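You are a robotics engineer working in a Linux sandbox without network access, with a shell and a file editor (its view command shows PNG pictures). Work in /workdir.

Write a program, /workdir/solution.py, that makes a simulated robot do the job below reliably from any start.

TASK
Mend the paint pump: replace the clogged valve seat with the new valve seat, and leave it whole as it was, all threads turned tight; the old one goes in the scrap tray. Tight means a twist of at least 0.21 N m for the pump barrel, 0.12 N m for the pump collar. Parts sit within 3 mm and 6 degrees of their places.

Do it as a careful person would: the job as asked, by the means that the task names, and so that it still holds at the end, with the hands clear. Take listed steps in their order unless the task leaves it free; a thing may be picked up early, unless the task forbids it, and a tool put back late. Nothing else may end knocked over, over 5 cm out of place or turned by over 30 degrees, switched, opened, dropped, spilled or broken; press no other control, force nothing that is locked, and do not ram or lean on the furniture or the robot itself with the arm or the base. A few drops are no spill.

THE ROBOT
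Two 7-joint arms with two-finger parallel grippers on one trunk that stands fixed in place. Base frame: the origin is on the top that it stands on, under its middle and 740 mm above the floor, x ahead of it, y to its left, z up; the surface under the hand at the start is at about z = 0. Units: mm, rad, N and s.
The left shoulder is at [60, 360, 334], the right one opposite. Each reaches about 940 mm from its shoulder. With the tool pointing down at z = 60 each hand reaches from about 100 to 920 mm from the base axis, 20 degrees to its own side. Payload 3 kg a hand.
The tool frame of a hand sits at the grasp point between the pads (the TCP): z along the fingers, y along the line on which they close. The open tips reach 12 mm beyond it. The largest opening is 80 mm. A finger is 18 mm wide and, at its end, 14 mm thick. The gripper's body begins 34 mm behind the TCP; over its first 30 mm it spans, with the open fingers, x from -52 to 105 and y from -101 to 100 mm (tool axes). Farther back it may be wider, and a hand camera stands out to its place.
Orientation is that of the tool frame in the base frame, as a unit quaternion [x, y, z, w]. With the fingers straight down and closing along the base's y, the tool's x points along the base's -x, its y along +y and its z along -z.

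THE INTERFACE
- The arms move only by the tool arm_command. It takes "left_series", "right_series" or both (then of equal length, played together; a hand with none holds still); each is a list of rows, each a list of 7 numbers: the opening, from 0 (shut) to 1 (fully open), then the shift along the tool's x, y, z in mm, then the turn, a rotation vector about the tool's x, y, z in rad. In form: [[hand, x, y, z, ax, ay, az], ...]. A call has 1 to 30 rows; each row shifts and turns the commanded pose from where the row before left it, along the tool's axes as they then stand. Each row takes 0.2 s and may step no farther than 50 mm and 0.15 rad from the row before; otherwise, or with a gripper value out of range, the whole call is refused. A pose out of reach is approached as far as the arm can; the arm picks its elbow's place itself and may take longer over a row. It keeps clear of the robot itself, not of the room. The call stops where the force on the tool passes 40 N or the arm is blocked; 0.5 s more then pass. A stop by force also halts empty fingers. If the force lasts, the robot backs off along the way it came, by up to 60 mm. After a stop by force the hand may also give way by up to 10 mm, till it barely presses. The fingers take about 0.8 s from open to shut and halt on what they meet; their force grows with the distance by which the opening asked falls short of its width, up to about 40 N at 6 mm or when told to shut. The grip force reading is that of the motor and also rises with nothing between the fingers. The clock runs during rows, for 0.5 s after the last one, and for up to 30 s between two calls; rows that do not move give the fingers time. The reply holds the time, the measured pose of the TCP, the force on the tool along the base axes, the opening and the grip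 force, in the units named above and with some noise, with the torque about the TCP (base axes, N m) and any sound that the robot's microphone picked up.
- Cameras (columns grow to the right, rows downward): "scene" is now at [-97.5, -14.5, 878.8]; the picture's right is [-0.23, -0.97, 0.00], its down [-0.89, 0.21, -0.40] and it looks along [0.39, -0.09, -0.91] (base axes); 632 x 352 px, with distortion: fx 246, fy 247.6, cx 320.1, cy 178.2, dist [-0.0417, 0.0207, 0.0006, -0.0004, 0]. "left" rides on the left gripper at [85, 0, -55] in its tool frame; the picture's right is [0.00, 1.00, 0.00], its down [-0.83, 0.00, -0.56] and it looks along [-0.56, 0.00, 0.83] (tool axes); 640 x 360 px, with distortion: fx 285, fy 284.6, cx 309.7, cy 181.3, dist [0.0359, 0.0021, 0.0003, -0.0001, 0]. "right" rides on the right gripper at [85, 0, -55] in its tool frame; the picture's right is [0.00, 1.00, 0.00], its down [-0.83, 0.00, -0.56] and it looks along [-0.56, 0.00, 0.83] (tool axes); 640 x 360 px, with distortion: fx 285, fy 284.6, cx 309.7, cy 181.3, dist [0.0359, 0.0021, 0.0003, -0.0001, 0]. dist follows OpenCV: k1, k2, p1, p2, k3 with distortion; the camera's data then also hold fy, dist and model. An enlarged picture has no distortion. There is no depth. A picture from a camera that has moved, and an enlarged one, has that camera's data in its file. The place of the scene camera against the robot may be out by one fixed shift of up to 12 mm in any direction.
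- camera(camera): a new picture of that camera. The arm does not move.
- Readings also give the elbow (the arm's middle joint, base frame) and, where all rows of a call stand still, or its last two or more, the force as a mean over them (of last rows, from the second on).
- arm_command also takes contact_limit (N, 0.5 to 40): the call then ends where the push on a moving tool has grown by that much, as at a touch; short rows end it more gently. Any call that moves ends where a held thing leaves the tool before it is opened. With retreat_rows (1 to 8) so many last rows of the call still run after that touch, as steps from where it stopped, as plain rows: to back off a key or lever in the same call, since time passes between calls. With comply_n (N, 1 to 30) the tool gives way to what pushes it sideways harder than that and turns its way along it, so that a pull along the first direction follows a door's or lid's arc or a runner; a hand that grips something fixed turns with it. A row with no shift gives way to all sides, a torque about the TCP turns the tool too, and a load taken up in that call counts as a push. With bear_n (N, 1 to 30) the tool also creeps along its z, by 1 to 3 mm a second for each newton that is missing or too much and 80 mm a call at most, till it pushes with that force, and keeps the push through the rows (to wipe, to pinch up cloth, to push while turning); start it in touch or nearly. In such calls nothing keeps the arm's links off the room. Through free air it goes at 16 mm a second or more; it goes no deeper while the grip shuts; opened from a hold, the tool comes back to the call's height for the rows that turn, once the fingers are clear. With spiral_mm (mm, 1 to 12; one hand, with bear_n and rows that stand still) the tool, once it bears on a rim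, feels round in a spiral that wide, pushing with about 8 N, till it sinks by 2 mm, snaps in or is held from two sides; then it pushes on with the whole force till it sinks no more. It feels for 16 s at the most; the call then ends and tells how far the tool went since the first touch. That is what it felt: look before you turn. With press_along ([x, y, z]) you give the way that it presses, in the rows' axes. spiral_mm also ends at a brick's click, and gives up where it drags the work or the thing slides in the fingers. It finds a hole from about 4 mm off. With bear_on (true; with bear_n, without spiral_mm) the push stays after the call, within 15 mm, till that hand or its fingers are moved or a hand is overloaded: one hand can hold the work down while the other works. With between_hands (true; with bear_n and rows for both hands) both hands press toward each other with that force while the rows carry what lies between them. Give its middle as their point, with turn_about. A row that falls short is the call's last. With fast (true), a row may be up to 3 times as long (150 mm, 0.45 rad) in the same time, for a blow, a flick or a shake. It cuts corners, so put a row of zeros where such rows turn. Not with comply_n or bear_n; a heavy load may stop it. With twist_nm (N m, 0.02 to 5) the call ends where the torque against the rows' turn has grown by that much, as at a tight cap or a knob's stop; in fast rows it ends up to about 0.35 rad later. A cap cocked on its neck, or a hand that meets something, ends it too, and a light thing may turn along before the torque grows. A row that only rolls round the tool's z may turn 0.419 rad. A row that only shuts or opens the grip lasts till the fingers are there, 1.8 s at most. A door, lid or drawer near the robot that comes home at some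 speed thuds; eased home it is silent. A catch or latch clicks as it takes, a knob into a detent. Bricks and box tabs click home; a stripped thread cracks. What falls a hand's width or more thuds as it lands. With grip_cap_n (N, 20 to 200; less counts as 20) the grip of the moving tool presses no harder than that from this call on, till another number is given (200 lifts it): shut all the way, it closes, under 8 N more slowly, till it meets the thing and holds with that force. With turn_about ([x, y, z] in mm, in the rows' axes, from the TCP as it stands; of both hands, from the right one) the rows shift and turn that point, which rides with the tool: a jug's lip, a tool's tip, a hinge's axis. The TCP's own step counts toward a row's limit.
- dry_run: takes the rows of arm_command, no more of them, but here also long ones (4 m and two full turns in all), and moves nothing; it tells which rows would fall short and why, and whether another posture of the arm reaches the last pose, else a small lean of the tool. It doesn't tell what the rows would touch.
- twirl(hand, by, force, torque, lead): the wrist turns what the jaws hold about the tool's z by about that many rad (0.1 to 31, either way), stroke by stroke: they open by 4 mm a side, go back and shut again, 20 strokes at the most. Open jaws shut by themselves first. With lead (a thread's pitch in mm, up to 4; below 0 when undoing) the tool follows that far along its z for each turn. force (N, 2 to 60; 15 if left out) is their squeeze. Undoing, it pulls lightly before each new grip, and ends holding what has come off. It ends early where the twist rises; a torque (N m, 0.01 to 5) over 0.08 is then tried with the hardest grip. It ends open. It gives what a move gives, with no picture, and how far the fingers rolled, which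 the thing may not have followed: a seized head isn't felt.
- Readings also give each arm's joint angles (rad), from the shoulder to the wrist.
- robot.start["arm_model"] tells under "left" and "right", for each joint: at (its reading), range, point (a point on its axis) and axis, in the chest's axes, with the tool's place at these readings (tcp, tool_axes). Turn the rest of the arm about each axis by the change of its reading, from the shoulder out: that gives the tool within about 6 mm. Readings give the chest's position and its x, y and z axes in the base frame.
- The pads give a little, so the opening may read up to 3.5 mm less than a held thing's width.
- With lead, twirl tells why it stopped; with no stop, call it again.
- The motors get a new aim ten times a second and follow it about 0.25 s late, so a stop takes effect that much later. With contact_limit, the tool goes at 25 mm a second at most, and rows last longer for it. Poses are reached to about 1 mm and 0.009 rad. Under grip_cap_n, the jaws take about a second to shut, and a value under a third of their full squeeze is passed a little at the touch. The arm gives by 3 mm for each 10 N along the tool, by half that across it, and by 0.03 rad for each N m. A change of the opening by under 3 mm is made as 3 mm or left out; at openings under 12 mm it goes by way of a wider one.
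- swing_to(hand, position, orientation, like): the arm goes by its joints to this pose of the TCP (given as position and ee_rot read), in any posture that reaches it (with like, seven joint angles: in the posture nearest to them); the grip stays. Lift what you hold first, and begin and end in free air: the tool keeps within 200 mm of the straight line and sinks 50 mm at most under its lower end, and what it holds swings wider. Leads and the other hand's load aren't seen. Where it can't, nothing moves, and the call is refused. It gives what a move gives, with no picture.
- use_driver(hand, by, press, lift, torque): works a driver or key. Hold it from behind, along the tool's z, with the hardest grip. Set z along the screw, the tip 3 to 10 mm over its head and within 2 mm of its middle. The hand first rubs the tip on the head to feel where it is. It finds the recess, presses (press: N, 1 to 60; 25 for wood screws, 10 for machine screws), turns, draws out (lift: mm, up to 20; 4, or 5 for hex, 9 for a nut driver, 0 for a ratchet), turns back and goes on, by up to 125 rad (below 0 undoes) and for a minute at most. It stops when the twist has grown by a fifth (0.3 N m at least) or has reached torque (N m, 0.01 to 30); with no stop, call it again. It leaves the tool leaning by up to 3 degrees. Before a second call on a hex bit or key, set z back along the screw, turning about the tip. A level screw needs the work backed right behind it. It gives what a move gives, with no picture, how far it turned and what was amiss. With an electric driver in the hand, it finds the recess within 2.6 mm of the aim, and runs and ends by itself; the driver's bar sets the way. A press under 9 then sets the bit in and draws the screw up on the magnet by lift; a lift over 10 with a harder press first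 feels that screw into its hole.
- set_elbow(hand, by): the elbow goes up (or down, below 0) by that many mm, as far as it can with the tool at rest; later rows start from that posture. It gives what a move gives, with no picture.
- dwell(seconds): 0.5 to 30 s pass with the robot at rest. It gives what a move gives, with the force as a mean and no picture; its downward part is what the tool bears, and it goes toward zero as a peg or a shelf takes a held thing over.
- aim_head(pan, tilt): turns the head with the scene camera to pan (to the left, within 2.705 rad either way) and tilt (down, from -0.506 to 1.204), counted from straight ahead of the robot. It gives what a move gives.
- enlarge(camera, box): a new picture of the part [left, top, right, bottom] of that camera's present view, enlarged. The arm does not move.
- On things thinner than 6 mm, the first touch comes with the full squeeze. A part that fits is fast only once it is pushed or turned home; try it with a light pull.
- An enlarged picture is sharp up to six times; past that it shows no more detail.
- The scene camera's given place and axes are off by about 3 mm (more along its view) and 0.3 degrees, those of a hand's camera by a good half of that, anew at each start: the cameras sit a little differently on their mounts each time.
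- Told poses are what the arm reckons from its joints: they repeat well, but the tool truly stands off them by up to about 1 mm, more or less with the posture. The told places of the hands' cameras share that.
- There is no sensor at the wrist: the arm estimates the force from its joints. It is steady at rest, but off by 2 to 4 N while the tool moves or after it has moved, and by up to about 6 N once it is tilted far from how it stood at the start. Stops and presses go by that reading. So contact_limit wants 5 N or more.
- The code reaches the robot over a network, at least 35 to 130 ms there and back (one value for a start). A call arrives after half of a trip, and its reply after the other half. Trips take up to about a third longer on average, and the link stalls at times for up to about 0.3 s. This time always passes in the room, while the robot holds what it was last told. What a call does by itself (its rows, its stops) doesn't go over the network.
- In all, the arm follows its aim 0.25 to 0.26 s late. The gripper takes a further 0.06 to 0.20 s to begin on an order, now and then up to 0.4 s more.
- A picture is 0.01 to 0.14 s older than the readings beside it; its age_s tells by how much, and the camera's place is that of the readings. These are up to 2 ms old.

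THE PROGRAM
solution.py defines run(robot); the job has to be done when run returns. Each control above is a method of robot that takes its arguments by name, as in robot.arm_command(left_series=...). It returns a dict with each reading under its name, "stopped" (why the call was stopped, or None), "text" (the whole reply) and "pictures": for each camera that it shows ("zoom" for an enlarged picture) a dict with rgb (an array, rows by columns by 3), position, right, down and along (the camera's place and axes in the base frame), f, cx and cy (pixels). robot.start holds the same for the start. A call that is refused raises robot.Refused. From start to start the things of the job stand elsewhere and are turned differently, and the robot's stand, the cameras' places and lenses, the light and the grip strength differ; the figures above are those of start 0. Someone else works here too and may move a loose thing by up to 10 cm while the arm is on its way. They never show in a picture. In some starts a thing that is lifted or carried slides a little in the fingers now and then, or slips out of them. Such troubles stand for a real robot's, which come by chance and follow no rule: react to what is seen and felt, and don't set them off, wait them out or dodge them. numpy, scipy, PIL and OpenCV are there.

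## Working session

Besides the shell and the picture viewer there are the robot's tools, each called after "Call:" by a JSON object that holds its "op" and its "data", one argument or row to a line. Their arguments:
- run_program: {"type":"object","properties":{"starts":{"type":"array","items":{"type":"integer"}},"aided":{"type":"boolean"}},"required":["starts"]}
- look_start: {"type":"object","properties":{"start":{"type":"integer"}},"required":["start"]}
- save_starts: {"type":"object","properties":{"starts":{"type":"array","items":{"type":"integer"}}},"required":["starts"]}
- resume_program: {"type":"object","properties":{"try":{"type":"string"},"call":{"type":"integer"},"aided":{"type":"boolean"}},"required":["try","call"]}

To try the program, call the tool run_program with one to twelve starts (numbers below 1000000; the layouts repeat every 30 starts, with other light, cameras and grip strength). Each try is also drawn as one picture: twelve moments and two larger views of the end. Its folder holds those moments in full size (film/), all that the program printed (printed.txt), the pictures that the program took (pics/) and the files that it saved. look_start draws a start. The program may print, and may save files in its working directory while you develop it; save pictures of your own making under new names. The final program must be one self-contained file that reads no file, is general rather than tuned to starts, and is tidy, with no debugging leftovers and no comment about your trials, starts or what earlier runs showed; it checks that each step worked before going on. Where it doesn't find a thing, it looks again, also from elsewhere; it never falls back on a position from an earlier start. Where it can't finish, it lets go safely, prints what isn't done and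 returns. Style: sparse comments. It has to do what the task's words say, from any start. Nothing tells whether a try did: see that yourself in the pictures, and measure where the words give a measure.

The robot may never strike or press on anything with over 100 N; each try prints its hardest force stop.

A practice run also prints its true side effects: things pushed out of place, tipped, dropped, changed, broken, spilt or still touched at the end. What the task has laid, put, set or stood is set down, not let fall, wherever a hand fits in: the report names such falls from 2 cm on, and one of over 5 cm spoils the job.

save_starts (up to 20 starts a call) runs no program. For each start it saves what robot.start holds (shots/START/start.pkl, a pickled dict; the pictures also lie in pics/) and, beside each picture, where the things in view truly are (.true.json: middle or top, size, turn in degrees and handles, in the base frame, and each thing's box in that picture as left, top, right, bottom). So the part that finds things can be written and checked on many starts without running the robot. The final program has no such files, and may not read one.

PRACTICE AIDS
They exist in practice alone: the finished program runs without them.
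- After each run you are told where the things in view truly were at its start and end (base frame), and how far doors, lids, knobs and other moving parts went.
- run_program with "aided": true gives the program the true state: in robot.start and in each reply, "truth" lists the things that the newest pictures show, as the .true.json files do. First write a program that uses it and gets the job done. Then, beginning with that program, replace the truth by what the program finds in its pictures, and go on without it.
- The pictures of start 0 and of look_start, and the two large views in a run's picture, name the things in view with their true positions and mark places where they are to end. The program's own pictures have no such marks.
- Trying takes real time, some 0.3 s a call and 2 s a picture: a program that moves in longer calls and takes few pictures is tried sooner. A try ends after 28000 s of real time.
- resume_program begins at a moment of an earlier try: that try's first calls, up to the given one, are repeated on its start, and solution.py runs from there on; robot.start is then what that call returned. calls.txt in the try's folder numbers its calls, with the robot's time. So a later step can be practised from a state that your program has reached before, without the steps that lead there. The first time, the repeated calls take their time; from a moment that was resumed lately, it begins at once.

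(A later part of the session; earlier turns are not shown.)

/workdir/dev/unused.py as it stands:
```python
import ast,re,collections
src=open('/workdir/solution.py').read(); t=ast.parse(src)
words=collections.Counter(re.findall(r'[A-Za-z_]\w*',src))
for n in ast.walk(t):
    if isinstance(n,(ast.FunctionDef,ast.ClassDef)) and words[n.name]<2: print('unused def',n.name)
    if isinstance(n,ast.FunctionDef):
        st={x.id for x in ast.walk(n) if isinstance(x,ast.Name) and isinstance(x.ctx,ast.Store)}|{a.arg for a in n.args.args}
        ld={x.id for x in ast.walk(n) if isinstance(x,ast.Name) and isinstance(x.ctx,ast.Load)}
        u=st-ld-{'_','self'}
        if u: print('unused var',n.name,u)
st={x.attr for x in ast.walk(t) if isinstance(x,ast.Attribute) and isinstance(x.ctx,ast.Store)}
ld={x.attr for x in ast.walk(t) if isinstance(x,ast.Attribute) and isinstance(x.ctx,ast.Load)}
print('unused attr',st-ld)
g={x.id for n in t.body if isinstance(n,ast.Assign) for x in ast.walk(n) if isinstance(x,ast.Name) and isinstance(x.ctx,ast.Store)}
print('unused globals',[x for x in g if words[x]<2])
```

```bash
cd /workdir && cat dev/p7_job.py
```

```text
SIDEWAYS = np.radians(65)
UNDER_COLLAR, CAP = 67.0, SUNK + HEAD.height


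def in_hand(body, p, axes):
    return Body(body.solid, (body.foot - p) @ axes, axes.T @ body.axes)


def in_room(held, p, axes):
    return Body(held.solid, p + axes @ held.foot, axes @ held.axes)


def upright_tilt(held):
    """The tool's tilt at which a held body stands upright."""
    return float(np.arctan2(held.axes[0, 2], -held.axes[2, 2]))


def carry_pose(held, point, side, tilt=None):
    """The pose in which a held body rests on a point; upright unless the tool's tilt is given."""
    tilt = upright_tilt(held) if tilt is None else tilt
    body = in_room(held, np.zeros(3), tool_down(side, tilt))
    return pose_at(point - (body.foot if body.upright() else at_height(body.middle(), body.skin()[:, 2].min())),
                   side, tilt)


def top_grip(body, band, floor, side, tilt, ground):
    """The pose with most of the band on the pads, the fingers above the ground and the body's height `floor`."""
    axes = tool_down(side, tilt)
    places = body.at(np.mean(band)) - grid((-9, 9.1, 0.5), (0, 1), (0, 12, 0.25)) @ axes.T
    tips = places[:, None] + np.array([(9, 0, 12), (-9, 0, 12), (10, 0, -34), (-10, 0, -34)]) @ axes.T
    free = (tips[..., 2] > ground + 1.5).all(1) & ((tips - body.foot) @ body.axes[:, 2] > floor).all(1)
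    held = (np.array([body.at(h) for h in np.linspace(*band, 9)]) - places[:, None]) @ axes
    inside = np.minimum(np.maximum(9 - np.abs(held[..., 0]), 0), np.maximum(12 - held[..., 2], 0)).mean(1)
    inside = free * (inside - 0.01 * np.abs(held[:, 4, 0]))
    return pose_at(places[inside.argmax()], side, tilt) if inside.max() > 1.6 else None


def side_grip(point, side, back=0.0, tilt=SIDEWAYS):
    """The pose that takes the barrel at a point of its axis, or stands `back` from there."""
    return backed(pose_at(point + back * toward(side), side, tilt), 3)


class Hands(Workplace):
    """Picking up, carrying and setting down."""

    def __init__(self, robot):
        super().__init__(robot)
        self.hand, self.held, self.carried = None, None, []

    def load(self):
        return in_room(self.held, self.hand.p, self.hand.axes)

    def riders(self, part):
        spring, cage = self.spring.body, self.cage.body
        on_cage = spring and cage and cage.upright() and norm(spring.foot - cage.at(27)) < 5
        return [self.spring] if part is self.cage and on_cage else []

    @staticmethod
    def clearance(arm, width, poses, obstacles):
        """Room for the hand; the finger tips may come closer to things than the rest of it."""
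        hull = arm.hull(width + 14)
        tips = hull[:, 2] > -14
        points = hull[tips] @ tool_down(*poses[-1][3:]).T + poses[-1][:3]
        gap = min(o.gap(points).min() for o in obstacles)
        return gap - 1 if gap < -1 else min(arm.room(poses, hull[~tips], obstacles) - 4, 12 if gap > 0.3 else gap - 1)

    def puts(self, arm, held, width, tilt, spots, obstacles, least=0.0):
        """Ways to bring a held body to one of the spots (a merit and a point), with the tool at a tilt."""
        for (merit, point), side in product(spots, SIDES):
            pose = carry_pose(held, point, side, tilt)
            room = self.clearance(arm, width, [backed(pose, 45), shifted(pose, UP * 45), pose], obstacles)
            if room > least:
                yield room + merit - abs(wrap(side - arm.pose[3])), point, side

    def grips(self, part, tilt, rest):
        """Grips with the tool at a tilt: the pose, the part's width there, and the tilt that leaves it at `rest`."""
        body, change = part.body, lean(part.body.axes) - rest
        heading, ground = bearing(body.axes[:, 2]), body.skin()[:, 2].min()
        band, floor = part.band, part.band[0]
        if not body.upright():
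            band, floor = np.array([0.3, 0.7]) * part.solid.height, 1.5 if rest < 0.4 else -np.inf
        if np.sin(lean(body.axes)) < 0.1:
            ways = product(SIDES, (1, -1) if change > 0.1 else (0,))
        elif change > 0.1:
            ways = ((heading + np.pi, 1), (heading, -1))
        else:
            ways = product(heading + SIDES[::2], (0,))
        for side, sense in ways:
            pose = top_grip(body, band, floor, side, tilt, ground)
            if pose is not None:
                width = part.width if body.upright() else np.ptp(body.skin() @ toward(side + np.pi / 2))
                yield pose, width, tilt + sense * change

    def grasps(self, part, spots, rest):
        """The ways to take a part that also let it be put on one of the spots, the best first."""
        riders, options = self.riders(part), []
        others = [thing for thing in self.things(part, *riders) if thing is not self.tub]
        height = part.solid.height + 22 * len(riders) + 22
        for tilt in (0.0,) if riders else (0, 0.15, -0.15, 0.3, -0.3, 0.45, -0.45, -0.53, 0.6, 0.72, 0.82, 0.93):
            if sum(o[0] > 10 - 12 * abs(tilt) for o in options) > 1:
                break
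            for arm in self.arms:
                obstacles, can_put = self.obstacles(arm, part, *riders), {}
                for pose, width, last_tilt in self.grips(part, tilt, rest):
                    hover = shifted(pose, UP * height) if part.fitted else backed(pose, height)
                    room = self.clearance(arm, width, [hover, pose], obstacles)
                    if room > 0 and last_tilt not in can_put:
                        held = in_hand(part.body, pose[:3], tool_down(*pose[3:]))
                        can_put[last_tilt] = any(self.puts(arm, held, width, last_tilt, spots, obstacles))
                    if room > 0 and can_put[last_tilt]:
                        eye = hover[:3] + tool_down(*hover[3:]) @ arm.camera.frame.eye
                        hidden = np.any([thing.hides(part.body.skin(), eye) for thing in others], 0).mean()
                        turning = abs(wrap(pose[3] - arm.pose[3])) if norm(arm.p - arm.rest[:3]) > 20 else 3
                        askew = abs(np.prod(part.body.axes[:, 2] @ turn(UP * pose[3])[:, :2]))
                        merit = room - 12 * abs(tilt) - turning - 12 * hidden * (not part.fitted) - 30 * askew
                        options.append((merit, arm, pose, hover, width, last_tilt))
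        return [o[1:] for o in best_first(options)]

    def take(self, part, spots, rest=0.0):
        """Pick a part up; gives the tool's tilt for setting it down, or None if it cannot be reached."""
        for arm, pose, hover, width, last_tilt in self.grasps(part, spots, rest)[:8]:
            if self.reach(arm, hover):
                break
        else:
            return None
        LOG('PLAN', part.name[:3], arm.name[0], np.degrees([*pose[3:], last_tilt]).round())  # debug
        arm.open(width + 14)
        LOG.tag = 'take ' + part.name  # debug
        parts, planned = [part, *self.riders(part)], part.body.foot
        view = self.look(arm, part.body.at(8), 42)
        if part.fitted:
            self.sight_tub(view)
        found = self.follow(view, parts, 2 if part.fitted else 12 if part.colour else 4)
        LOG('take', part.name, part.body.middle(), found, LOG.part(part))  # debug
        pose, hover = (shifted(p, part.body.foot - planned) for p in (pose, hover))
        if found and norm(part.body.foot - planned) < 6 and not arm.move(hover, pose, step=5, contact_limit=12):
            arm.settle(pose)
            if part.width - 3 < arm.shut() < width + 3:
                LOG.tag = 'gripped ' + part.name; before = part.body.foot  # debug
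                self.follow(self.look(arm, part.body.at(10), 30), parts, 2.5)
                LOG('   gripped', (part.body.foot - before) @ arm.axes, arm.width)  # debug
                self.lift(arm, parts, (hover - pose)[:3])
                return last_tilt
        for p in parts:
            p.forget()
        raise Failed(f'the {part.name} is not where it was')

    @staticmethod
    def follow(view, parts, radius):
        """Correct the place of a part, and of what rides on it; False if it is not there."""
        body, score = place(view, parts[0].body, radius)
        shift, found = body.foot - parts[0].body.foot, score > (0.35 if parts[0].colour else 0.22)
        LOG('   follow', shift, round(score, 2))  # debug
        for part in parts if found else ():
            part.body = part.body.moved(shift)
        return found

    def lift(self, arm, parts, way):
        self.hand, self.held, self.carried = arm, in_hand(parts[0].body, arm.p, arm.axes), parts
        arm.load = np.vstack([in_hand(p.body, arm.p, arm.axes).skin() for p in parts])
        arm.held_width, arm.held_name = arm.width, parts[0].name
        for part in parts:
            part.forget()
        if arm.nudge(12 * unit(way)) or arm.nudge(way - 12 * unit(way), 12):
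            raise Failed(f'the {parts[0].name} does not lift')

    def sight_held(self, view):
        """Find whether the part has slid or swung in the fingers."""
        arm, part, known = self.hand, self.carried[0], self.load()
        view.blockers += [Body(p.solid, known.at(p.level - part.level), known.axes) for p in self.carried[1:]]
        across, ahead, waist = arm.axes[:, 1], np.cross(arm.axes[:, 1], UP), np.mean(part.band)
        shifts = grid((-1.5, 1.6, 0.5), (-np.ptp(part.band) - 2, 1, 0.5)) @ [ahead, UP]
        tries = []
        for tilt in np.arange(-0.3, 0.31, 0.06):
            body = known.moved([0, 0, 0], across * tilt, waist)
            scores = view.match(body, shifts, 0.4) - 0.03 * np.abs(shifts @ ahead) - 0.2 * abs(tilt)
            tries.append((scores.max(), body.moved(shifts[scores.argmax()])))
        found = [(view.match(known)[0] + 0.12, known)]
        for bonus, first in ((0.05, known), (0, max(tries, key=lambda t: t[0])[1])):
            def posed(x):
                return first.moved(x[:3] @ [ahead, UP, across], across * x[3], waist)

            body = posed(fit(lambda x: [(view, posed(x))], [0.2, 1.5, 0.2, 0.03], (1.0, 0.7, 0.5, 0.35, 0.3)))
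            found.append((view.match(body)[0] + bonus, body))
        body = max(found, key=lambda t: t[0])[1]
        LOG('   held', part.name, (body.foot - known.foot) @ np.c_[ahead, across, UP], 'tilt', round(np.degrees(upright_tilt(in_hand(body, arm.p, arm.axes)) - upright_tilt(self.held)), 1), np.array([f[0] for f in found]))  # debug
        self.held = in_hand(body, arm.p, arm.axes)
        view.blockers.append(body)

    def carry(self, spots, height, tilt):
        """Bring what is held over the best of the spots; gives that point, and the side and tilt for the tool."""
        arm = self.hand
        options = self.puts(arm, self.held, arm.width, tilt, spots, self.obstacles(arm), -2)
        for _, point, side in best_first(options)[:8]:
            if self.reach(arm, carry_pose(self.held, point + UP * height, side, tilt)):
                if lean(self.load().axes) < 0.1 and abs(tilt) < 0.85:
                    LOG.tag = 'carried ' + self.carried[0].name  # debug
                    self.sight_held(self.look(arm, self.load().at(8), 34))
                    tilt = upright_tilt(self.held)
                return point, side, tilt
        raise Failed(f'there is no room to set the {self.carried[0].name} down')

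    def lower(self, level, past, force):
        """Go straight down to a touch, `past` the level at most; gives how far above it the load ends."""
        def above():
            return self.load().skin()[:, 2].min() - level

        for _ in range(4):
            before = above()
            touched = self.hand.nudge(-UP * (before + past), 1.5, contact_limit=force)
            if not touched or above() < 1.8 or before - above() < 1.5:
                break
        return above()

    def release(self, body, way):
        arm, part = self.hand, self.carried[0]
        for p in self.carried:
            p.body = Body(p.solid, body.at(p.level - part.level), body.axes)
        self.hand = None
        arm.open(arm.width + 14.5)
        arm.nudge(way * (part.solid.height + 22 * len(self.carried)), 10)

    def touch_down(self, point, side, tilt, leeway=13):
        """Lower what is held on to a point under it; gives its pose there."""
        self.hand.move(carry_pose(self.held, point + UP * 15, side, tilt), step=5, contact_limit=9)
        above = self.lower(point[2], 28, 5)
        LOG('set down', self.carried[0].name, round(above, 1))  # debug
        if not -26 < above < leeway:
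            self.hand.nudge(UP * 40, 10)
            raise NoRoom(f'the {self.carried[0].name} does not meet the ground where it should')
        body = self.load().moved(-UP * above)
        return Body(body.solid, at_height(body.foot, point[2])) if body.upright() else body

    def land(self, *way):
        self.release(self.touch_down(*way), -self.hand.axes[:, 2])

    def set_down(self, part, spots, rest=0.0):
        """Move a part to one of the spots; False if it cannot be reached."""
        tilt = self.take(part, spots, rest)
        if tilt is not None:
            self.land(*self.carry(spots, 40, tilt))
        return tilt is not None

    def neck_grips(self, foot):
        """The arms and sides from which the tub can be held by its neck when it stands there."""
        start, grips = self.tub.foot, []
        self.set_tub(foot)
        for arm, side in product(self.arms, SIDES[::2]):
            poses = [pose_at(self.tub.at(NECK + up), side) for up in (50, 3)]
            if self.clearance(arm, 31, poses, self.obstacles(arm)) > -3:
                grips.append((arm, side))
        self.set_tub(start)
        return grips

    def move_tub(self, foot):
        """Lift the tub just off the table and stand it elsewhere; False if that cannot be done."""
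        wall = np.vstack([Body(POT, f).skin() for f in np.linspace(self.tub.foot, foot, 7)[1:]])
        if any(t.gap(wall).min() < 2.5 for t in self.things() if getattr(t, 'solid', None) not in (TUB, POT)):
            return False
        there = self.neck_grips(foot)
        for arm, side in self.neck_grips(self.tub.foot) if there else ():
            if (arm, side) in there and self.reach(arm, pose_at(self.tub.at(NECK + 50), side)):
                break
        else:
            return False
        LOG('PLAN tub', arm.name[0], (foot - self.tub.foot)[:2].round()); LOG.tag = 'tub'  # debug
        arm.open(45)
        self.sight_tub(self.look(arm, self.tub.at(NECK), 45))
        pose, way = pose_at(self.tub.at(NECK + 2), side), foot - self.tub.foot
        arm.go(pose, step=5)
        arm.settle(pose, 0.6)
        if abs(arm.shut() - 30) < 4:
            self.tub_aside = True
            arm.move(*(shifted(pose, shift) for shift in (UP * 18, UP * 18 + way, way)), step=4)
        arm.open(45)
        self.set_tub(at_height(arm.p, 0))
        arm.nudge(UP * 45, 10)
        self.sight_tub(self.look(arm, self.tub.at(NECK), 45))
        return True

    def make_room(self, part):
        """Take the tub away from a part that no hand gets at."""
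        def apart(foot):
< truncated lines 285-536 >
...body.moved(shifts[scores.argmax()] @ frame)))
        for _, first in best_first(tries)[:4]:
            def posed(x):
                return first.moved(x[:3] @ frame, across * x[3], UNDER_COLLAR)

            body = posed(fit(lambda x: [(view, posed(x))], [1, 2, 2, 0.04], (1.5, 1.2, 0.8, 0.5, 0.35)))
            found.append((view.match(body)[0], body))
        score, body = max(found, key=lambda t: t[0])
        LOG('   cap', (body.at(CAP) - known.at(CAP)) @ frame.T, round(score, 2), 'lean', round(np.degrees(lean(body.axes)), 1), LOG.truth('pump barrel', 'pump head'))  # debug
        return in_hand(body, self.hand.p, self.hand.axes) if score > 0.5 else None

    def follow_pump(self):
        """Correct the held barrel by how its head has moved in the hand; True if that is little."""
        arm, seen = self.hand, self.sight_pump()
        if seen is None:
            return False
        moved, self.cap = arm.axes @ (seen.at(CAP) - self.cap), seen.at(CAP)
        if norm(moved) > 4:
            self.held = Body(BARREL, seen.foot, seen.axes)
            return False
        ahead = toward(arm.pose[3])
        swing = np.cross(UP, ahead) * (moved @ ahead) / (CAP - UNDER_COLLAR)
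        self.held = in_hand(self.load().moved(UP * moved[2], swing, UNDER_COLLAR), arm.p, arm.axes)
        return True

    def park(self):
        arm, turned = self.hand, self.hand.pose[3]
        for _ in range(3):
            foot, side = self.parking(arm, upright_tilt(self.held))
            LOG('PLAN parking', foot.round(), np.degrees([side, upright_tilt(self.held)]).round())  # debug
            self.travel(arm, carry_pose(self.held, foot + UP * 45, side))
            if self.follow_pump():
                break
        self.set_loose_barrel(self.touch_down(foot, side, upright_tilt(self.held)))
        self.nozzle = side + np.pi if self.nozzle is None else self.nozzle + side - turned
        self.hand = None
        arm.open(58)
        arm.go(backed(arm.pose, 80), step=15)
        LOG.tag = 'parked'  # debug
        self.sight_parked(self.look(arm, self.barrel.body.at(80), 85))

    def take_off_barrel(self):
        arm = self.wrench
        self.parking(arm)
        self.unscrew()
        self.set_loose_barrel(Body(BARREL, at_height(self.tub.foot, arm.p[2] - UNDER_COLLAR - 1.3)))
        self.cap = in_hand(self.barrel.body, arm.p, arm.axes).at(CAP)
        self.lift(arm, [self.barrel, self.head], UP * (222 - self.barrel.body.foot[2]))
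        self.park()

    def barrel_grips(self):
        """Sides and tilts for the loose barrel: best is a grip that stands it up, with the nozzle coming right."""
        body = self.barrel.body
        if body.upright():
            wanted = self.last + (self.nozzle or 0) - self.first_nozzle - self.yaw
            return [(wanted + turned, SIDEWAYS) for turned in sorted(wrap(SIDES), key=abs)]
        heading = bearing(body.axes[:, 2])
        return [*product([heading + np.pi], (SIDEWAYS - lean(body.axes), -0.3, 0)), *product([heading], (0, 0.3, -0.3)),
                (heading + np.pi, 0.3)]

    def reach_barrel(self, arms):
        """Bring a hand near the loose barrel, first turning the nozzle away if only that is in its way."""
        for spout, (side, tilt), arm in product((self.spout(), []), self.barrel_grips(), arms):
            pose = side_grip(self.barrel.body.at(UNDER_COLLAR), side, 0, tilt)
            ways = [backed(pose, 80), backed(pose, 40), pose]
            if arm.room(ways, arm.hull(58), self.obstacles(arm, self.barrel, self.head) + spout) > 4:
                if self.spout() and not spout:
                    self.clear_nozzle(side)
                if self.reach(arm, ways[0]):
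                    return arm, side, tilt
        return None, None, None

    def take_barrel(self, arms):
        """Pick the loose barrel up; False if none of the arms can."""
        body, (arm, side, tilt) = self.barrel.body, self.reach_barrel(arms)
        if arm is None:
            return False
        LOG('PLAN barrel', arm.name[0], np.degrees([side, tilt]).round())  # debug
        arm.open(58)
        LOG.tag = 'parked'  # debug
        self.sight_parked(self.look(arm, body.at(80), 85))
        pose = side_grip(self.barrel.body.at(UNDER_COLLAR), side, 0, tilt)
        arm.go(backed(pose, 50), pose, step=15)
        arm.settle(pose, 0.6)
        if abs(arm.shut() - self.barrel.width) > 3:
            raise Failed('the barrel is not between the fingers')
        self.hand, self.held = arm, in_hand(self.barrel.body, arm.p, arm.axes)
        self.cap = (body.upright() and self.sight_pump() or self.held).at(CAP)
        self.lift(arm, [self.barrel, self.head], UP * 40)
        return True

    def barrel_waits(self):
        return self.barrel.body.upright() and self.barrel.body.foot[2] < 60

    def move_barrel(self):
        """Stand the loose barrel on a free patch of the table."""
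        for _ in range(4):
            if not self.take_barrel(self.arms):
                break
            self.empty_hand()
            if self.barrel.body is None:
                self.sight_parked(self.search(self.barrel))
            if self.barrel_waits():
                return
        self.give_up_on(self.barrel, 'stood on the table')

    def make_room(self, part):
        barrel, tub = (body.gap(part.body.skin()).min() for body in (self.barrel.body, Body(POT, self.tub.foot)))
        if part is not self.barrel and barrel < min(tub, 130):
            self.move_barrel()
        else:
            super().make_room(part)

    def put_on_barrel(self):
        arm = self.wrench
        self.travel(arm, self.at_barrel())
        LOG.tag = 'stack'  # debug
        view = self.look(arm, self.tub.at(165), 70)
        self.sight_tub(view, 12)
        self.sight_yaw(view)
        if not self.take_barrel([arm]):
            self.move_barrel()
            if not self.take_barrel([arm]):
                raise Failed('the barrel cannot be brought to the tub')
        turned = arm.pose[3]
        for aside in (0, 1, -1, 1j, -1j):
            aim = self.tub.foot + 1.8 * turn(UP * self.last) @ [aside.real, aside.imag, 0]
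            self.travel(arm, carry_pose(self.held, aim + UP * 228, self.last))
            if not self.follow_pump():
                raise Failed('the barrel has shifted in the fingers')
            arm.go(carry_pose(self.held, aim + UP * 208, self.last), step=8)
            arm.settle(carry_pose(self.held, aim + UP * 208, self.last), 0.4, self.held.foot)
            # Once the cage is inside, a step in the bore may need a push to get past it.
            for height, push in ((177, 5), (164, 5), (148, 25)):
                pose = carry_pose(self.held, aim + UP * height, self.last)
                if arm.move(pose, step=4, contact_limit=7) and arm.move(pose, step=2, contact_limit=push):
                    break
                arm.settle(pose, 0.4, self.held.foot)
            else:
                self.rise = THREAD + self.lower(BOSS + THREAD, 9, 6)
                LOG('barrel set on', self.rise)  # debug
                if self.rise < THREAD + 2:
                    break
            arm.nudge(UP * (228 - self.load().foot[2]), 6)
        else:
            raise Failed('the barrel does not go over the parts')
        self.hand, self.nozzle = None, self.nozzle + self.last - turned
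        self.fit_in(self.barrel, self.head)
        arm.go(*self.orbit(shifted(arm.pose, -UP), -self.span, PITCH))
        self.let_off(-self.span)

    def tighten(self):
        """Turn the barrel till the tub goes along although it is pressed down: that takes twice the twist asked."""
        self.approach_barrel()
        followed = 0.0
        for _ in range(int(5 * TAU / self.span) + 18):
            angle = 0.16 if followed > 0.02 else np.clip((self.rise - 1.1) * TAU / PITCH, 0.3, self.span)
            along = -self.stroke(-angle, 1.7)
            followed = (followed + along) * (along > 0.03 * angle)
            if followed > max(0.09, 0.15 * angle):
                self.tight = self.rise < 1.8
                break
        if not self.tight:
            self.take_off_barrel()
            raise Failed('the barrel does not screw home')

    def turn_tub_back(self):
        """Only the tightening way leaves the thread tight, so the tub may have to go all round."""
        self.approach_barrel()
        for _ in range(int(2 * TAU / self.span) + 4):
            self.stroke(-min(self.yaw % TAU, self.span), 0.4)
            if abs(self.yaw) < 0.2:
                return
        raise Failed('the tub does not turn back')

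    def turn_head(self, angle):
        top = self.head.body.at(HEAD.height + 1)
        for arm, side in product(sorted(self.arms, key=lambda a: a is not self.wrench), self.nozzle + SIDES[::12]):
            poses = [pose_at(top, side + k * angle) for k in np.linspace(0, 1, 2 + int(abs(angle) / 0.14))]
            if (arm.room(poses, arm.hull(52), self.obstacles(arm, self.head)) > 8
                    and self.reach(arm, backed(poses[0], 40))):
                arm.open(52)
                arm.go(poses[0], step=10)
                arm.settle(poses[0])
                arm.shut()
                arm.go(*poses[1:])
                arm.open(52)
                arm.go(backed(poses[-1], 40))
                self.nozzle += angle
                return
        raise Failed('the head cannot be reached')

    def clear_nozzle(self, side):
        """Turn the nozzle away if it points at a hand that comes from this side; True if it did."""
        apart = wrap(self.nozzle - side)
        if abs(apart) < 1.35:
            self.turn_head(np.copysign(1.7, apart) - apart)
        return abs(apart) < 1.35

    def straighten_head(self):
        for _ in range(5):
            askew = self.sight_nozzle()
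            if abs(askew) < 0.045:
                return
            self.turn_head(-np.clip(askew, -1.6, 1.6))
        raise Failed('the nozzle does not point as it did')

    def mend(self):
        """Do whatever is still to be done."""
        inner = (self.new, self.poppet, self.cage, self.spring)
        if not self.tub_aside:
            self.plan_strokes()
        if self.barrel.fitted and not all(part.fitted for part in inner):
            self.take_off_barrel()
        if not self.barrel.fitted and not self.barrel_waits():
            self.move_barrel()
        if self.tub_aside:
            self.return_tub()
        for part in (self.cage, self.poppet):
            if part.fitted and self.old.fitted:
                self.set_aside(part)
        if not self.scrapped():
            self.scrap(self.old)
        for part in inner:
            if not part.fitted:
                self.insert(part)
        if not self.barrel.fitted:
            self.put_on_barrel()
        if not self.tight:
            self.tighten()
        if abs(self.yaw) > 0.4:
            self.turn_tub_back()
        self.straighten_head()
        self.withdraw(*self.arms)

    def scrapped(self):
        return bool(self.old.body) and self.in_tray(self.old.body.middle())

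    def back_off(self):
        """Take the hands out of the work, with whatever is still between the fingers."""
        reply = self.robot.dwell(seconds=1.5)
        for arm in self.arms:
            arm.read(reply)
            if arm is self.hand:
                for part in self.carried:
                    part.last_seen = arm.p
                if arm.width > 8:
                    arm.held_width, foot = arm.width, self.load().foot
                    over_neck = norm((foot - self.tub.foot)[:2]) < 40
                    arm.nudge(UP * max(20, over_neck * (222 - foot[2])), 8, contact_limit=20)
                    continue
                self.hand = None
            if not arm.opening:
                arm.open(arm.width + 18)
            if arm.p[2] < 330:
                arm.nudge(-85 * arm.axes[:, 2], 10, contact_limit=20)
                arm.nudge(UP * max(330 - arm.p[2], 1), 10, contact_limit=20)

    def lay_down_barrel(self):
        """Lay the held barrel where, and so that, the next grip can stand it up."""
        arm = self.hand
        for spot, side in product(islice(self.bare_spots(130), 0, 60, 4), SIDES[::2]):
            pose = carry_pose(self.held, spot, side, 0.0)
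            body = in_room(self.held, pose[:3], tool_down(side))
            grip = side_grip(body.at(UNDER_COLLAR), bearing(body.axes[:, 2]) + np.pi, 0, SIDEWAYS - np.pi / 2)
            if (all(hand.room([backed(p, 80), p], hand.hull(58), self.obstacles(hand)) > 5
                    for hand, p in ((arm, pose), (self.wrench, grip))) and self.reach(arm, backed(pose, 40))):
                return self.land(spot, side, 0.0, 60)
        raise Failed('there is no room to lay the barrel down')

    def empty_hand(self):
        """Set down what is held: upright if the grip allows that, else as it hangs."""
        if self.hand is None:
            return
        upright = upright_tilt(self.held)
        tilt = np.clip(upright, -0.45, 0.72)
        if self.barrel in self.carried:
            with suppress(NoRoom):
                if 0.8 < upright < 1.8:
                    return self.park()
            self.lay_down_barrel()
        elif abs(tilt - upright) > 0.35:
            self.land(*self.carry(self.table_spots(), 40, 0.0), 60)
        else:
            self.land(*self.carry(self.lid_spots() + self.table_spots(), 40, tilt), 60)
        for part in self.carried:
            part.forget()

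    def undone(self):
        left = [('the old seat is not in the scrap tray', not self.scrapped()),
                ('the new seat is not fitted', not self.new.fitted),
                ('the pump is not whole', not all(p.fitted for p in self.parts if p not in (self.old, self.new))),
                ('the threads are not known to be tight', not self.tight)]
        return [words for words, so in left if so]

    def run(self):
        troubles = []
        while len(troubles) < 10 and max(map(troubles.count, troubles), default=0) < 4:
            try:
                if troubles:
                    self.back_off()
                if self.painted is None:
                    self.survey()
                    self.find_furniture()
                else:
                    self.spot_tub(TUB)
                    self.find_furniture()
                    self.empty_hand()
                    self.take_stock()
                self.find_lost()
                self.mend()
                print('Done: the new seat is fitted, the threads are tight and the old seat is in the tray.')
                return
            except Exception as trouble:
                troubles.append(str(trouble))
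                LOG('TROUBLE', trouble, LOG.where())  # debug
        for step in (self.back_off, self.empty_hand, lambda: self.withdraw(*self.arms)):
            with suppress(Exception):
                step()
        print('Not done:', '; '.join([troubles[-1], *self.undone()]))


def run(robot):
    Job(robot).run()
```

```bash
cd /workdir && sed -n 283,540p dev/p7_job.py
```

```text
        """Take the tub away from a part that no hand gets at."""
        def apart(foot):
            return min(np.linalg.norm((part.body.skin() - foot)[:, :2], axis=1).min(), 190)

        if part.body.foot[2] < 60 and apart(self.tub.foot) < 190:
            if self.cage.fitted:
                self.set_aside(self.cage)
            places = [(apart(self.tub_place + way) - 0.2 * norm(way), self.tub_place + way) for way in disc(150, 25)]
            any(self.move_tub(foot) for _, foot in best_first(places) if apart(foot) > apart(self.tub.foot) + 15)

    def give_up_on(self, part, deed):
        """Prepare another attempt, with more room and a fresh look."""
        self.make_room(part)
        part.forget()
        raise Failed(f'the {part.name} cannot be {deed}')

    def return_tub(self):
        """Clear the table round the tub's place, and bring the tub back there."""
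        for part, step in product(self.parts[2:], (self.stand_up, self.set_aside)):
            middle = part.body.middle()
            if middle[2] < 60 and norm(middle - self.tub_place) < 190 and not self.in_tray(middle):
                step(part)
        if self.cage.fitted:
            self.set_aside(self.cage)
        if not self.move_tub(self.tub_place):
            raise Failed('the tub cannot be put back')
        self.tub_aside = False

    def stand_up(self, part):
        """Put a fallen part on its foot; where one grip will not do, turn it part of the way or move it first."""
        for _ in range(5):
            slant = lean(part.body.axes)
            if slant < 0.1:
                return
            aims = [(rest, self.lid_spots() + self.table_spots()) for rest in (0.0, 0.15)]
            rests = [t + 0.25 for t in part.tilts[1:] if t < slant - 0.5] + [slant - 1.15] * (slant > 2.5)
            aims += product(rests, [self.table_spots()])
            if not any(self.set_down(part, spots, rest) for rest, spots in aims + [(slant, self.table_spots())]):
                break
            part.forget()
            self.search(part)
        self.give_up_on(part, 'stood up')

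    def set_aside(self, part):
        if not self.set_down(part, self.lid_spots()) and not self.set_down(part, self.table_spots()):
            self.give_up_on(part, 'reached')

    def fetch(self, part, point, height):
        """Bring a part over a point, by way of the lid if no hand can do that in one go."""
        spots = [(0.0, point)]
        tilt = self.take(part, spots, lean(part.body.axes))
        if tilt is None:
            self.stand_up(part)
            self.set_aside(part)
            tilt = self.take(part, spots)
        if tilt is None:
            raise Failed(f'the {part.name} cannot be brought to its place')
        return self.carry(spots, height, tilt)

    def scrap(self, part):
        point, side, tilt = self.fetch(part, at_height(self.tray[0], TRAY_FLOOR), 40)
        LOG.tag = 'tray'  # debug
        arm = self.hand
        view, floor = self.look(arm, point, 60), point + disc(40, 4)
        view.blockers.append(self.load())
        red = view.sample(view.mask(RED), floor)[view.sees(floor)]
        LOG('   tray', len(red), red.mean())  # debug
        if red.sum() < 0.8 * len(red):
            raise Failed('the scrap tray is not where it was')
        self.land(point, side, tilt)
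        LOG.tag = 'scrapped'  # debug
        if not self.follow(self.look(arm, part.body.middle(), 40), [part], 8):
            part.forget()
            raise Failed(f'the {part.name} did not stay where it was put')

    def insert(self, part):
        self.stand_up(part)
        entry = self.stack_top()
        _, side, _ = self.fetch(part, self.tub.at(part.level), entry - part.level + 28)
        arm, parts = self.hand, self.carried
        for aside in (0, 0, 1, -1, 1j, -1j, 2, -2):
            arm.go(carry_pose(self.held, self.tub.at(entry + 4), side), step=8)
            LOG.tag = 'over ' + part.name  # debug
            view = self.look(arm, self.tub.at((entry + 150) / 2), 42)
            self.sight_held(view)
            self.sight_tub(view)
            aim = self.tub.at(entry + 2) + 0.8 * turn(UP * side) @ [aside.real, aside.imag, 0]
            arm.settle(carry_pose(self.held, aim, side), 0.35, self.held.foot)
            above = self.lower(part.level, 3, 7)
            LOG('insert', part.name, round(above, 1), self.load().foot - self.tub.foot)  # debug
            if above < 2.5:
                break
            arm.nudge(UP * (entry + 8 - part.level - above), 3)
        else:
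            raise Failed(f'the {part.name} does not go into its place')
        self.release(self.home(part), UP)
        self.fit_in(*parts)
        LOG.tag = 'after ' + part.name  # debug
        view = self.look(arm, parts[-1].body.at(3), 48)
        self.sight_tub(view)
        self.sight_stack(view, parts)
        if not all(p.fitted for p in parts):
            raise Failed(f'the {part.name} does not sit right')


class Job(Hands):
    """The work on the barrel, and the order of it all."""

    def __init__(self, robot):
        super().__init__(robot)
        self.wrench, self.last, self.span = None, 0.0, 0.0
        self.rise, self.tight, self.cap = 0.0, False, None

    def plan_strokes(self):
        """Choose the arm, and the widest arc round the pump that its hand can sweep."""
        options, point, step = [], self.tub.at(BOSS + UNDER_COLLAR), np.radians(10)
        points = [point] + [at_height(self.tub_place, point[2])] * (norm(self.tub.foot - self.tub_place) > 10)
        for arm, last in product(self.arms, np.arange(36) * TAU / 36):
            hull, obstacles = arm.hull(58), self.obstacles(arm, *self.parts)
            ways = [side_grip(p + UP * up, last, back) for p in points
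                    for up, back in ((90, 0), (90, 75), (0, 75), (0, 0))]
            if arm.room(ways, hull, obstacles, 0.2) < 14:
                continue
            joints, count = arm.solve(ways[-1]), 0
            while count < 15:
                poses = [side_grip(p, last - step * (count + 1)) for p in points]
                if arm.room(poses, hull, obstacles, 0.25, joints) < 14:
                    break
                joints, count = arm.solve(poses[0], joints), count + 1
            under_nozzle = abs(wrap(last - self.first_nozzle)) < 1.5
            merit = count / (1 + 2 * under_nozzle) - 0.002 * norm(point + 200 * toward(last) - arm.base)
            options.append((merit, arm, last, step * count))
        self.wrench, self.last, self.span = max(options, key=lambda o: o[0], default=[0] * 4)[1:]
        if self.span < 0.5:
            raise Failed('there is no room to turn the barrel')
        LOG('PLAN strokes', self.wrench.name[0], np.degrees([self.last, self.span]).round())  # debug

    def at_barrel(self, rise=0.0, back=75.0):
        return side_grip(self.tub.at(BOSS + UNDER_COLLAR + rise), self.last, back)

    def orbit(self, pose, angle, pitch=0.0):
        """Poses that swing the given one round the pump's axis; slowly if they follow the thread."""
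        spoke = pose[:3] - self.tub.foot
        return [pose_at(self.tub.at(pitch * a / TAU) + turn(UP * a) @ spoke, pose[3] + a, pose[4])
                for a in np.linspace(0, angle, int(np.ceil(abs(angle) / (0.092 if pitch else 0.135))) + 1)]

    def sight_barrel(self):
        """How far the barrel stands above its seat, and how far the tub has turned. The head goes with the tub."""
        LOG.tag = 'barrel'  # debug
        view = self.look(self.wrench, self.tub.at(185), 75)
        self.sight_tub(view, 15)
        barrel, score = on_axis(view, self.home(self.barrel), np.arange(-1, 16, 0.5), 0.2)
        LOG('   barrel', barrel.foot - self.tub.at(BOSS), round(score, 2), LOG.truth('pump barrel', 'pump collar', 'pump head'))  # debug
        if score < 0.4:
            raise Failed('the barrel is not on the tub')
        along = self.sight_yaw(view)
        self.nozzle += along
        return barrel.foot[2] - BOSS, along

    def approach_barrel(self):
        self.travel(self.wrench, self.at_barrel())
        self.wrench.open(58)
        seen, _ = self.sight_barrel()
        if abs(seen - self.rise) > 1.5:
            self.rise = max(seen, 0)

    def wind(self, angle, press):
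        """Grip the barrel and turn it, with the hand aimed `press` mm low so that the tub holds on the table.

        On the way the hand draws the tub toward its place.
        """
        arm = self.wrench
        way = self.orbit(self.at_barrel(self.rise, 0), -max(angle, 0))
        arm.go(self.at_barrel(self.rise), *way, step=20)
        arm.settle(way[-1], 0.6)
        before = arm.p
        if not 34 < arm.shut() < 46:
            raise Failed('the barrel is not between the fingers')
        give, draw = at_height(arm.p - before, 0), self.tub_place - self.tub.foot
        draw *= min(0.6, 0.4 * abs(angle)) * 6 / max(6, norm(draw))
        way = self.orbit(shifted(way[-1], UP * (before[2] - way[-1][2] - press)), angle, PITCH)
        LOG('   give', give[:2], 'draw', draw[:2])  # debug
        arm.go(*(shifted(pose, 2 * give + k * draw) for pose, k in zip(way, np.linspace(0, 1, len(way)))), step=3)

    def let_off(self, angle):
        """Let go after a turn, stand off and look; gives the angle by which the tub went along."""
        arm = self.wrench
        LOG('   twist', arm.torque[2], arm.force)  # debug
        arm.open(58)
        self.set_tub(at_height(backed(arm.pose, -3), 0))
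        way = self.orbit(arm.pose, -min(angle, 0))
        arm.go(*way, shifted(way[-1], 75 * toward(self.last)), self.at_barrel(), step=20)
        seen, along = self.sight_barrel()
        self.rise = np.clip(0.7 * (self.rise + PITCH * (angle - along) / TAU) + 0.3 * seen, 0, THREAD + 0.5)
        LOG('stroke', np.degrees([angle, along, self.yaw]).round(1), 'rise', round(self.rise, 2), round(seen, 2))  # debug
        return along

    def stroke(self, angle, press):
        self.wind(angle, press)
        return self.let_off(angle)

    def unscrew(self):
        """Undo the barrel, and keep hold of it."""
        arm, self.tight = self.wrench, False
        self.approach_barrel()
        stuck = self.rise < 1.5
        for _ in range(int(6 * TAU / self.span)):
            if stuck:
                stuck = self.stroke(0.45, 2.7) > 0.2
            elif self.rise + PITCH * self.span / TAU < THREAD + 0.4:
                stuck = self.stroke(self.span, 0.8) > 0.5
            else:
                if self.clear_nozzle(self.last):
                    self.approach_barrel()
                self.wind(self.span, 0.5)
                height, force = arm.p[2], arm.force[2]
                arm.nudge(UP * 3.5, 1.2)
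                LOG('pull', arm.p[2] - height, arm.force[2] - force)  # debug
                if arm.p[2] - height > 2.2 and arm.force[2] - force > -6.5:
                    return
                arm.nudge(-UP * 3.5, 1.2)
                self.let_off(self.span)
        raise Failed('the barrel does not come off')

    def parking(self, arm, tilt=SIDEWAYS):
        """Where the barrel can stand, and the side to hold it from. A level hand has room only at the lid."""
        def fits(hand, foot, side, slant):
            poses = [side_grip(foot + UP * (UNDER_COLLAR + up), side, back, slant)
                     for up, back in ((150, 0), (0, 0), (15, 75), (150, 75))]
            room = hand.room(poses, hand.hull(58), self.obstacles(hand, self.barrel, self.head), 0.25)
            return room > (22 if tilt < 1.2 else 8)

        turns = np.radians([0, 20, -20, 40, -40, 60, -60, 90, -90, 130, -130])
        sides = turns + (self.last if arm is self.wrench else arm.pose[3])
        places = product(islice(self.bare_spots(85), 60), sides)
        if tilt > 1.3:
            places = [(foot, side) for side in sides for foot in [self.tub.at(LID) + 50 * toward(side)]
                      if all(norm(p.body.middle() - foot) > 45 for p in self.parts if p.body and not p.fitted)]
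        for foot, side in places:
            again = [side] if arm is self.wrench or tilt > 1.3 else self.last + turns
            if fits(arm, foot, side, tilt) and any(fits(self.wrench, foot, s, SIDEWAYS) for s in again):
                return foot, side
        raise NoRoom('there is no room to set the barrel down')

    def sight_pump(self):
        """The held pump as the hand's camera sees it, or None. Until it slides, little but the head shows."""
        LOG.tag = 'cap'  # debug
        known, across = Body(PUMP, self.load().foot, self.load().axes), self.hand.axes[:, 1]
        view, frame = self.hand.look(known.at(CAP), 40), np.array([np.cross(across, UP), UP, across])
        shifts, tries, found = grid((-3, 9.1, 1.5), (-12, 6.1, 1.5), (-2, 2.1, 2)), [], []
        for swing in np.arange(-0.6, 0.31, 0.04):
            body = known.moved([0, 0, 0], across * swing, UNDER_COLLAR)
            scores = view.match(body, shifts @ frame, 1.0) - 0.01 * np.abs(shifts[:, 0])
            tries.append((scores.max(), body.moved(shifts[scores.argmax()] @ frame)))
        for _, first in best_first(tries)[:4]:
            def posed(x):
                return first.moved(x[:3] @ frame, across * x[3], UNDER_COLLAR)
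```

```bash
cd /workdir && ls runs | tail -12 && ls runs/$(ls runs | tail -1) && cat dev/lg.sh dev/build.py && for d in runs/044_*; do echo $d; grep -E "stroke|give" $d/log.txt | tail -8; done | head -90
```

```text
043_start138
043_start139
043_start152
043_start154
044_start180
044_start181
044_start183
044_start185
044_start186
044_start187
044_start188
044_start189
calls.txt
film
film.png
log.txt
pics
printed.txt
shots.pkl
solution.py
#!/bin/bash
# lg.sh run [from-pattern] [lines]  (no arm steps)
grep -v " \. [lr] n=" /workdir/runs/$1/log.txt | grep -v " shot " | sed 's/np.float64//g; s/  */ /g; s/pump //g; s/paint //g; s/\.0\b//g' | sed -n "/${2:-.}/,\$p" | head -${3:-400} | cut -c1-${W:-170}
# usage: build.py [final] [extra files...] -> solution.py
import sys,os,re
a=sys.argv[1:]; final=a[:1]==['final']; a=a[final:]
names=['p1_geo']+([] if final else ['p0_log'])+['p2_shape','p3_vis','p4_arm','p5_find','p6_world','p7_job']
s=''.join(open(f'/workdir/dev/{n}.py').read() for n in names+a if os.path.exists(f'/workdir/dev/{n}.py'))
if final: s='\n'.join(l for l in s.split('\n') if not l.rstrip().endswith('# debug')).rstrip()+'\n'; assert 'LOG' not in s
compile(s,'s','exec'); open('/workdir/solution.py','w').write(s); print(len(s.split('\n')),'lines')
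runs/044_start180
 783.4    give [-0.3  0.1] draw [-0.06 -0.19]
 788.8 stroke [-17.2   0.1   1.3] rise 0.53 0.45
 796.2    give [-0.6  0.1] draw [-0.05 -0.18]
 801.1 stroke [-17.2  -0.    1.3] rise 0.36 0.3
 807.1    give [-1.  0.] draw [-0.08 -0.15]
 812.3 stroke [-17.2  -0.1   1.2] rise 0.21 0.18
 818.1    give [-0.8  0. ] draw [-0.07 -0.18]
 823.5 stroke [-17.2  -7.2  -6. ] rise 0.14 0.18
runs/044_start181
 836.0    give [0. 0.] draw [-0.16 -0.09]
 840.7 stroke [-9.2 -1.2 -3.3] rise 0.11 0.19
 846.1    give [ 0.7 -0.2] draw [-0.16 -0.13]
 851.8 stroke [-9.2 -0.5 -3.8] rise 0.06 0.13
 857.1    give [0. 0.] draw [-0.19 -0.15]
 862.1 stroke [-9.2 -0.5 -4.3] rise 0.03 0.12
 867.4    give [ 0.2 -0.1] draw [-0.21 -0.18]
 872.8 stroke [-9.2 -1.3 -5.6] rise 0.04 0.22
runs/044_start183
 766.8    give [-1.   0.5] draw [-0.13 -0.26]
 772.3 stroke [-17.2  -0.1  -0.9] rise 0.41 0.51
 779.5    give [0. 0.] draw [-0.1  -0.29]
 784.8 stroke [-17.2  -4.4  -5.3] rise 0.38 0.57
 790.1    give [-0.3  0.1] draw [-0.15 -0.28]
 795.0 stroke [-9.2  0.1 -5.2] rise 0.41 0.65
 802.6    give [-0.4  0.1] draw [-0.29 -0.53]
 807.5 stroke [-17.2  -5.3 -10.5] rise 0.35 0.44
runs/044_start185
 828.4    give [-0.7  0.3] draw [-0.41 -0.47]
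 834.0 stroke [-17.2  -1.3  -5.9] rise 0.0 -0.25
 845.7    give [-0.9  0.3] draw [-0.24 -0.3 ]
 850.5 stroke [-9.2 -2.4 -8.3] rise 0.0 -0.02
 859.7    give [-1.2  0.1] draw [-0.26 -0.29]
 864.1 stroke [-9.2 -0.9 -9.2] rise 0.03 0.27
 870.1    give [-1.  0.] draw [-0.26 -0.28]
 875.0 stroke [ -9.2  -5.  -14.2] rise 0.0 -0.07
runs/044_start186
 782.9    give [ 0.7 -0.4] draw [ 0.05 -0.18]
 788.5 stroke [-17.2  -0.1   0.1] rise 0.57 0.53
 796.4    give [ 0.3 -0.2] draw [ 0.06 -0.17]
 802.0 stroke [-17.2   0.    0.1] rise 0.45 0.5
 809.8    give [ 0.3 -0.2] draw [ 0.05 -0.17]
 815.4 stroke [-17.2  -0.5  -0.4] rise 0.39 0.59
 820.8    give [ 0.8 -0.5] draw [ 0.07 -0.14]
 826.2 stroke [-17.2  -9.1  -9.5] rise 0.32 0.29
runs/044_start187
 791.5    give [0.1 0. ] draw [0.02 0.02]
 797.3 stroke [-17.2  -1.9  -1.8] rise 0.0 -0.15
 802.8    give [ 0.4 -0.1] draw [ 0.04 -0.02]
 807.8 stroke [-9.2 -0.9 -2.7] rise 0.0 0.03
 815.6    give [ 0.4 -0.1] draw [ 0.01 -0.06]
 820.6 stroke [-9.2 -1.1 -3.8] rise 0.0 -0.1
 826.0    give [ 0.6 -0.1] draw [-0.01 -0.07]
 831.3 stroke [-9.2 -1.5 -5.3] rise 0.0 0.06
runs/044_start188
 796.5    give [-0.5  0. ] draw [-0.19 -0.04]
 801.2 stroke [-9.2 -0.2 -3.4] rise 0.14 0.14
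 811.8    give [-0.4 -1. ] draw [-0.35 -0.08]
 817.2 stroke [-17.2  -3.2  -6.7] rise 0.0 -0.19
 822.5    give [0. 0.] draw [-0.24 -0.19]
 827.4 stroke [-9.2 -0.5 -7.1] rise 0.13 0.61
 833.1    give [-1.  -0.1] draw [-0.25 -0.19]
 837.7 stroke [-9.2 -1.6 -8.7] rise 0.06 0.04
runs/044_start189
 761.7    give [0.3 0. ] draw [0.02 0.13]
 767.4 stroke [-17.2  -0.1  -0.2] rise 0.13 0.11
 775.1    give [ 0.4 -0.1] draw [0.05 0.12]
 780.5 stroke [-17.2  -0.   -0.2] rise 0.0 -0.0
 785.8    give [0.4 0.2] draw [0.04 0.12]
 791.2 stroke [-17.2  -0.9  -1.2] rise 0.0 -0.03
 797.1    give [ 0.3 -0.1] draw [0.02 0.11]
 802.4 stroke [-17.2  -6.6  -7.8] rise 0.0 -0.38
```

View /workdir/runs/044_start185/film.png

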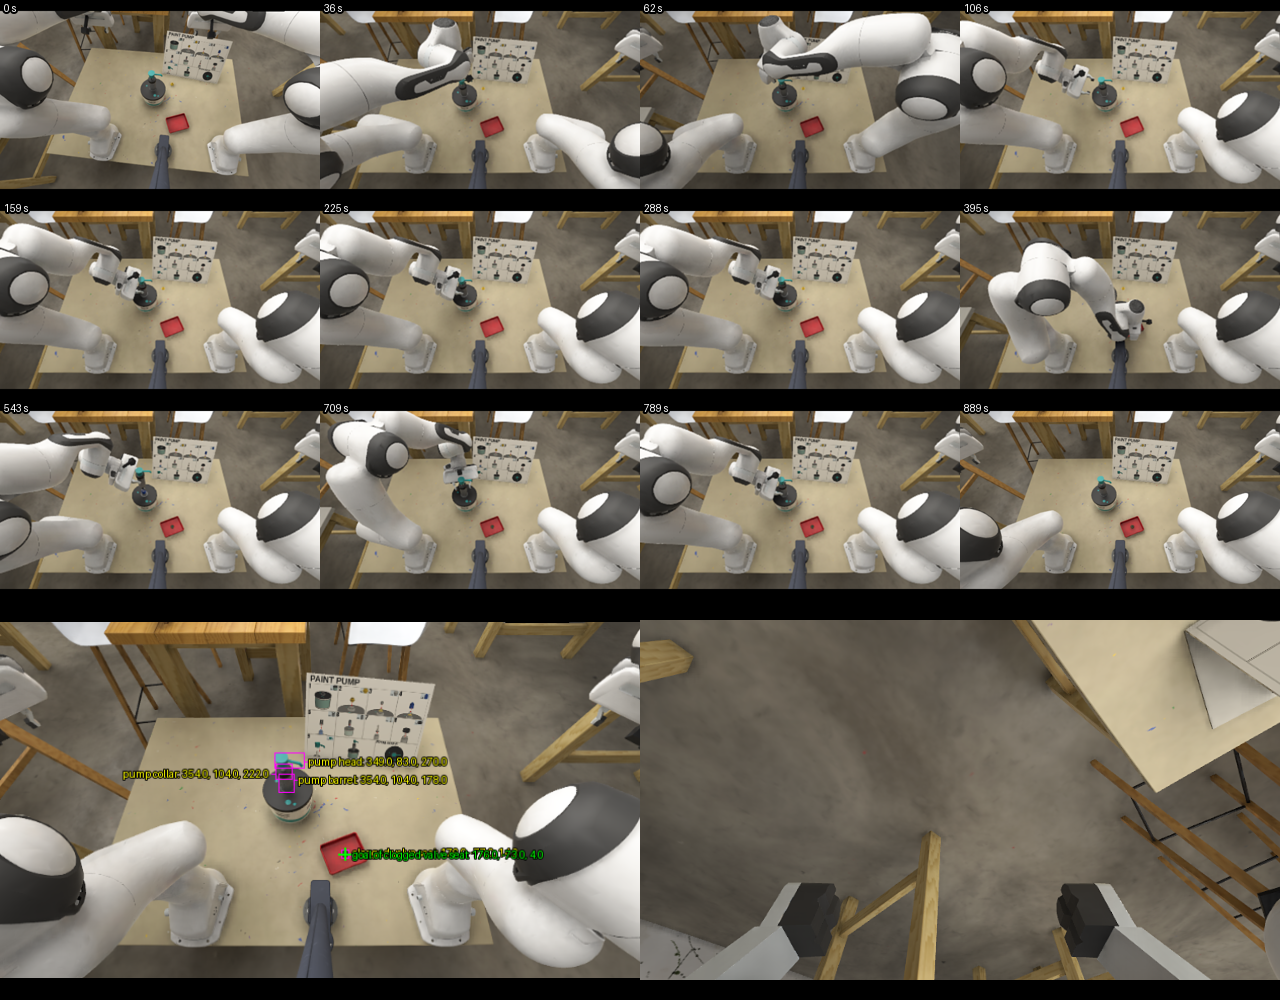

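```bash
cd /workdir && python3 dev/build.py final && awk 'length>120' solution.py | wc -l && grep -c LOG solution.py; python3 dev/unused.py; grep -n "open(\|pickle\|truth\|import" solution.py | grep -v "arm.open\|def open" ; grep -n "#" solution.py | head -40; sed -n 1,100p solution.py
```

```text
2110 lines
0
0
unused attr set()
unused globals []
6:from contextlib import suppress
7:from itertools import chain, islice, product
9:import cv2
10:import numpy as np
11:from scipy.spatial.transform import Rotation
1707:        self.wrench.open(58)
254:# hue, its spread, least saturation
1075:                    # The arms keep out of the room behind the work.
1920:            # Once the cage is inside, a step in the bore may need a push to get past it.
"""Mend the paint pump: swap the clogged valve seat for the new one.

The barrel comes off with collar, plunger and head still on it. The small parts wait on the
tub's lid while the seat is changed. Lengths are in mm, angles in rad, in the base frame.
"""
from contextlib import suppress
from itertools import chain, islice, product

import cv2
import numpy as np
from scipy.spatial.transform import Rotation

UP = np.array([0.0, 0.0, 1.0])
LEVEL = np.eye(3)
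TAU = 2 * np.pi


class Failed(Exception):
    """A step did not work."""


class NoRoom(Failed):
    pass


def norm(v):
    return float(np.linalg.norm(v))


def unit(v):
    return np.asarray(v, float) / norm(v)


def wrap(angle):
    return (angle + np.pi) % TAU - np.pi


def bearing(v):
    return float(np.arctan2(v[1], v[0]))


def toward(angle):
    return np.array([np.cos(angle), np.sin(angle), 0.0])


def at_height(p, z):
    return np.array([p[0], p[1], z], float)


def turn(vector):
    angle = norm(vector)
    if angle < 1e-12:
        return LEVEL
    x, y, z = np.asarray(vector) / angle
    k = np.array([[0, -z, y], [z, 0, -x], [-y, x, 0]])
    return LEVEL + np.sin(angle) * k + (1 - np.cos(angle)) * k @ k


def turn_vector(rotation):
    return Rotation.from_matrix(rotation).as_rotvec()


def lean(axes):
    return float(np.arccos(np.clip(axes[2, 2], -1, 1)))


def best_first(options):
    return sorted(options, key=lambda option: -option[0])


def grid(*ranges):
    return np.stack(np.meshgrid(*(np.arange(*r) for r in ranges)), -1).reshape(-1, len(ranges))


def disc(radius, step):
    points = step * grid(*[(-int(radius / step), int(radius / step) + 1)] * 2, (0.0, 1))
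    return points[np.linalg.norm(points, axis=1) <= radius]


def ring(count):
    return np.array([toward(a) for a in np.arange(count) * TAU / count])


def tool_down(side, tilt=0.0):
    """Tool axes for a hand that leans toward the bearing `side`, its camera on top."""
    return turn(UP * side) @ np.diag([-1.0, 1.0, -1.0]) @ turn([0, tilt, 0])


class Solid:
    """A turned shape, from closed (radius, height) profiles that run upward on the outside."""
    GRAIN = 4

    def __init__(self, *profiles):
        self.profiles = [np.array(p, float) for p in profiles]
        self.radius, self.height = np.vstack(self.profiles).max(0)
        size = (np.array([self.height, self.radius]) * self.GRAIN + 6).astype(int)
        body = np.zeros(size, np.uint8)
        for p in self.profiles:
            cv2.fillPoly(body, [np.round((p + [0, 0.5]) * self.GRAIN).astype(np.int32)], 1)
        self.body = cv2.erode(body, np.ones((3, 3), np.uint8)) > 0
```

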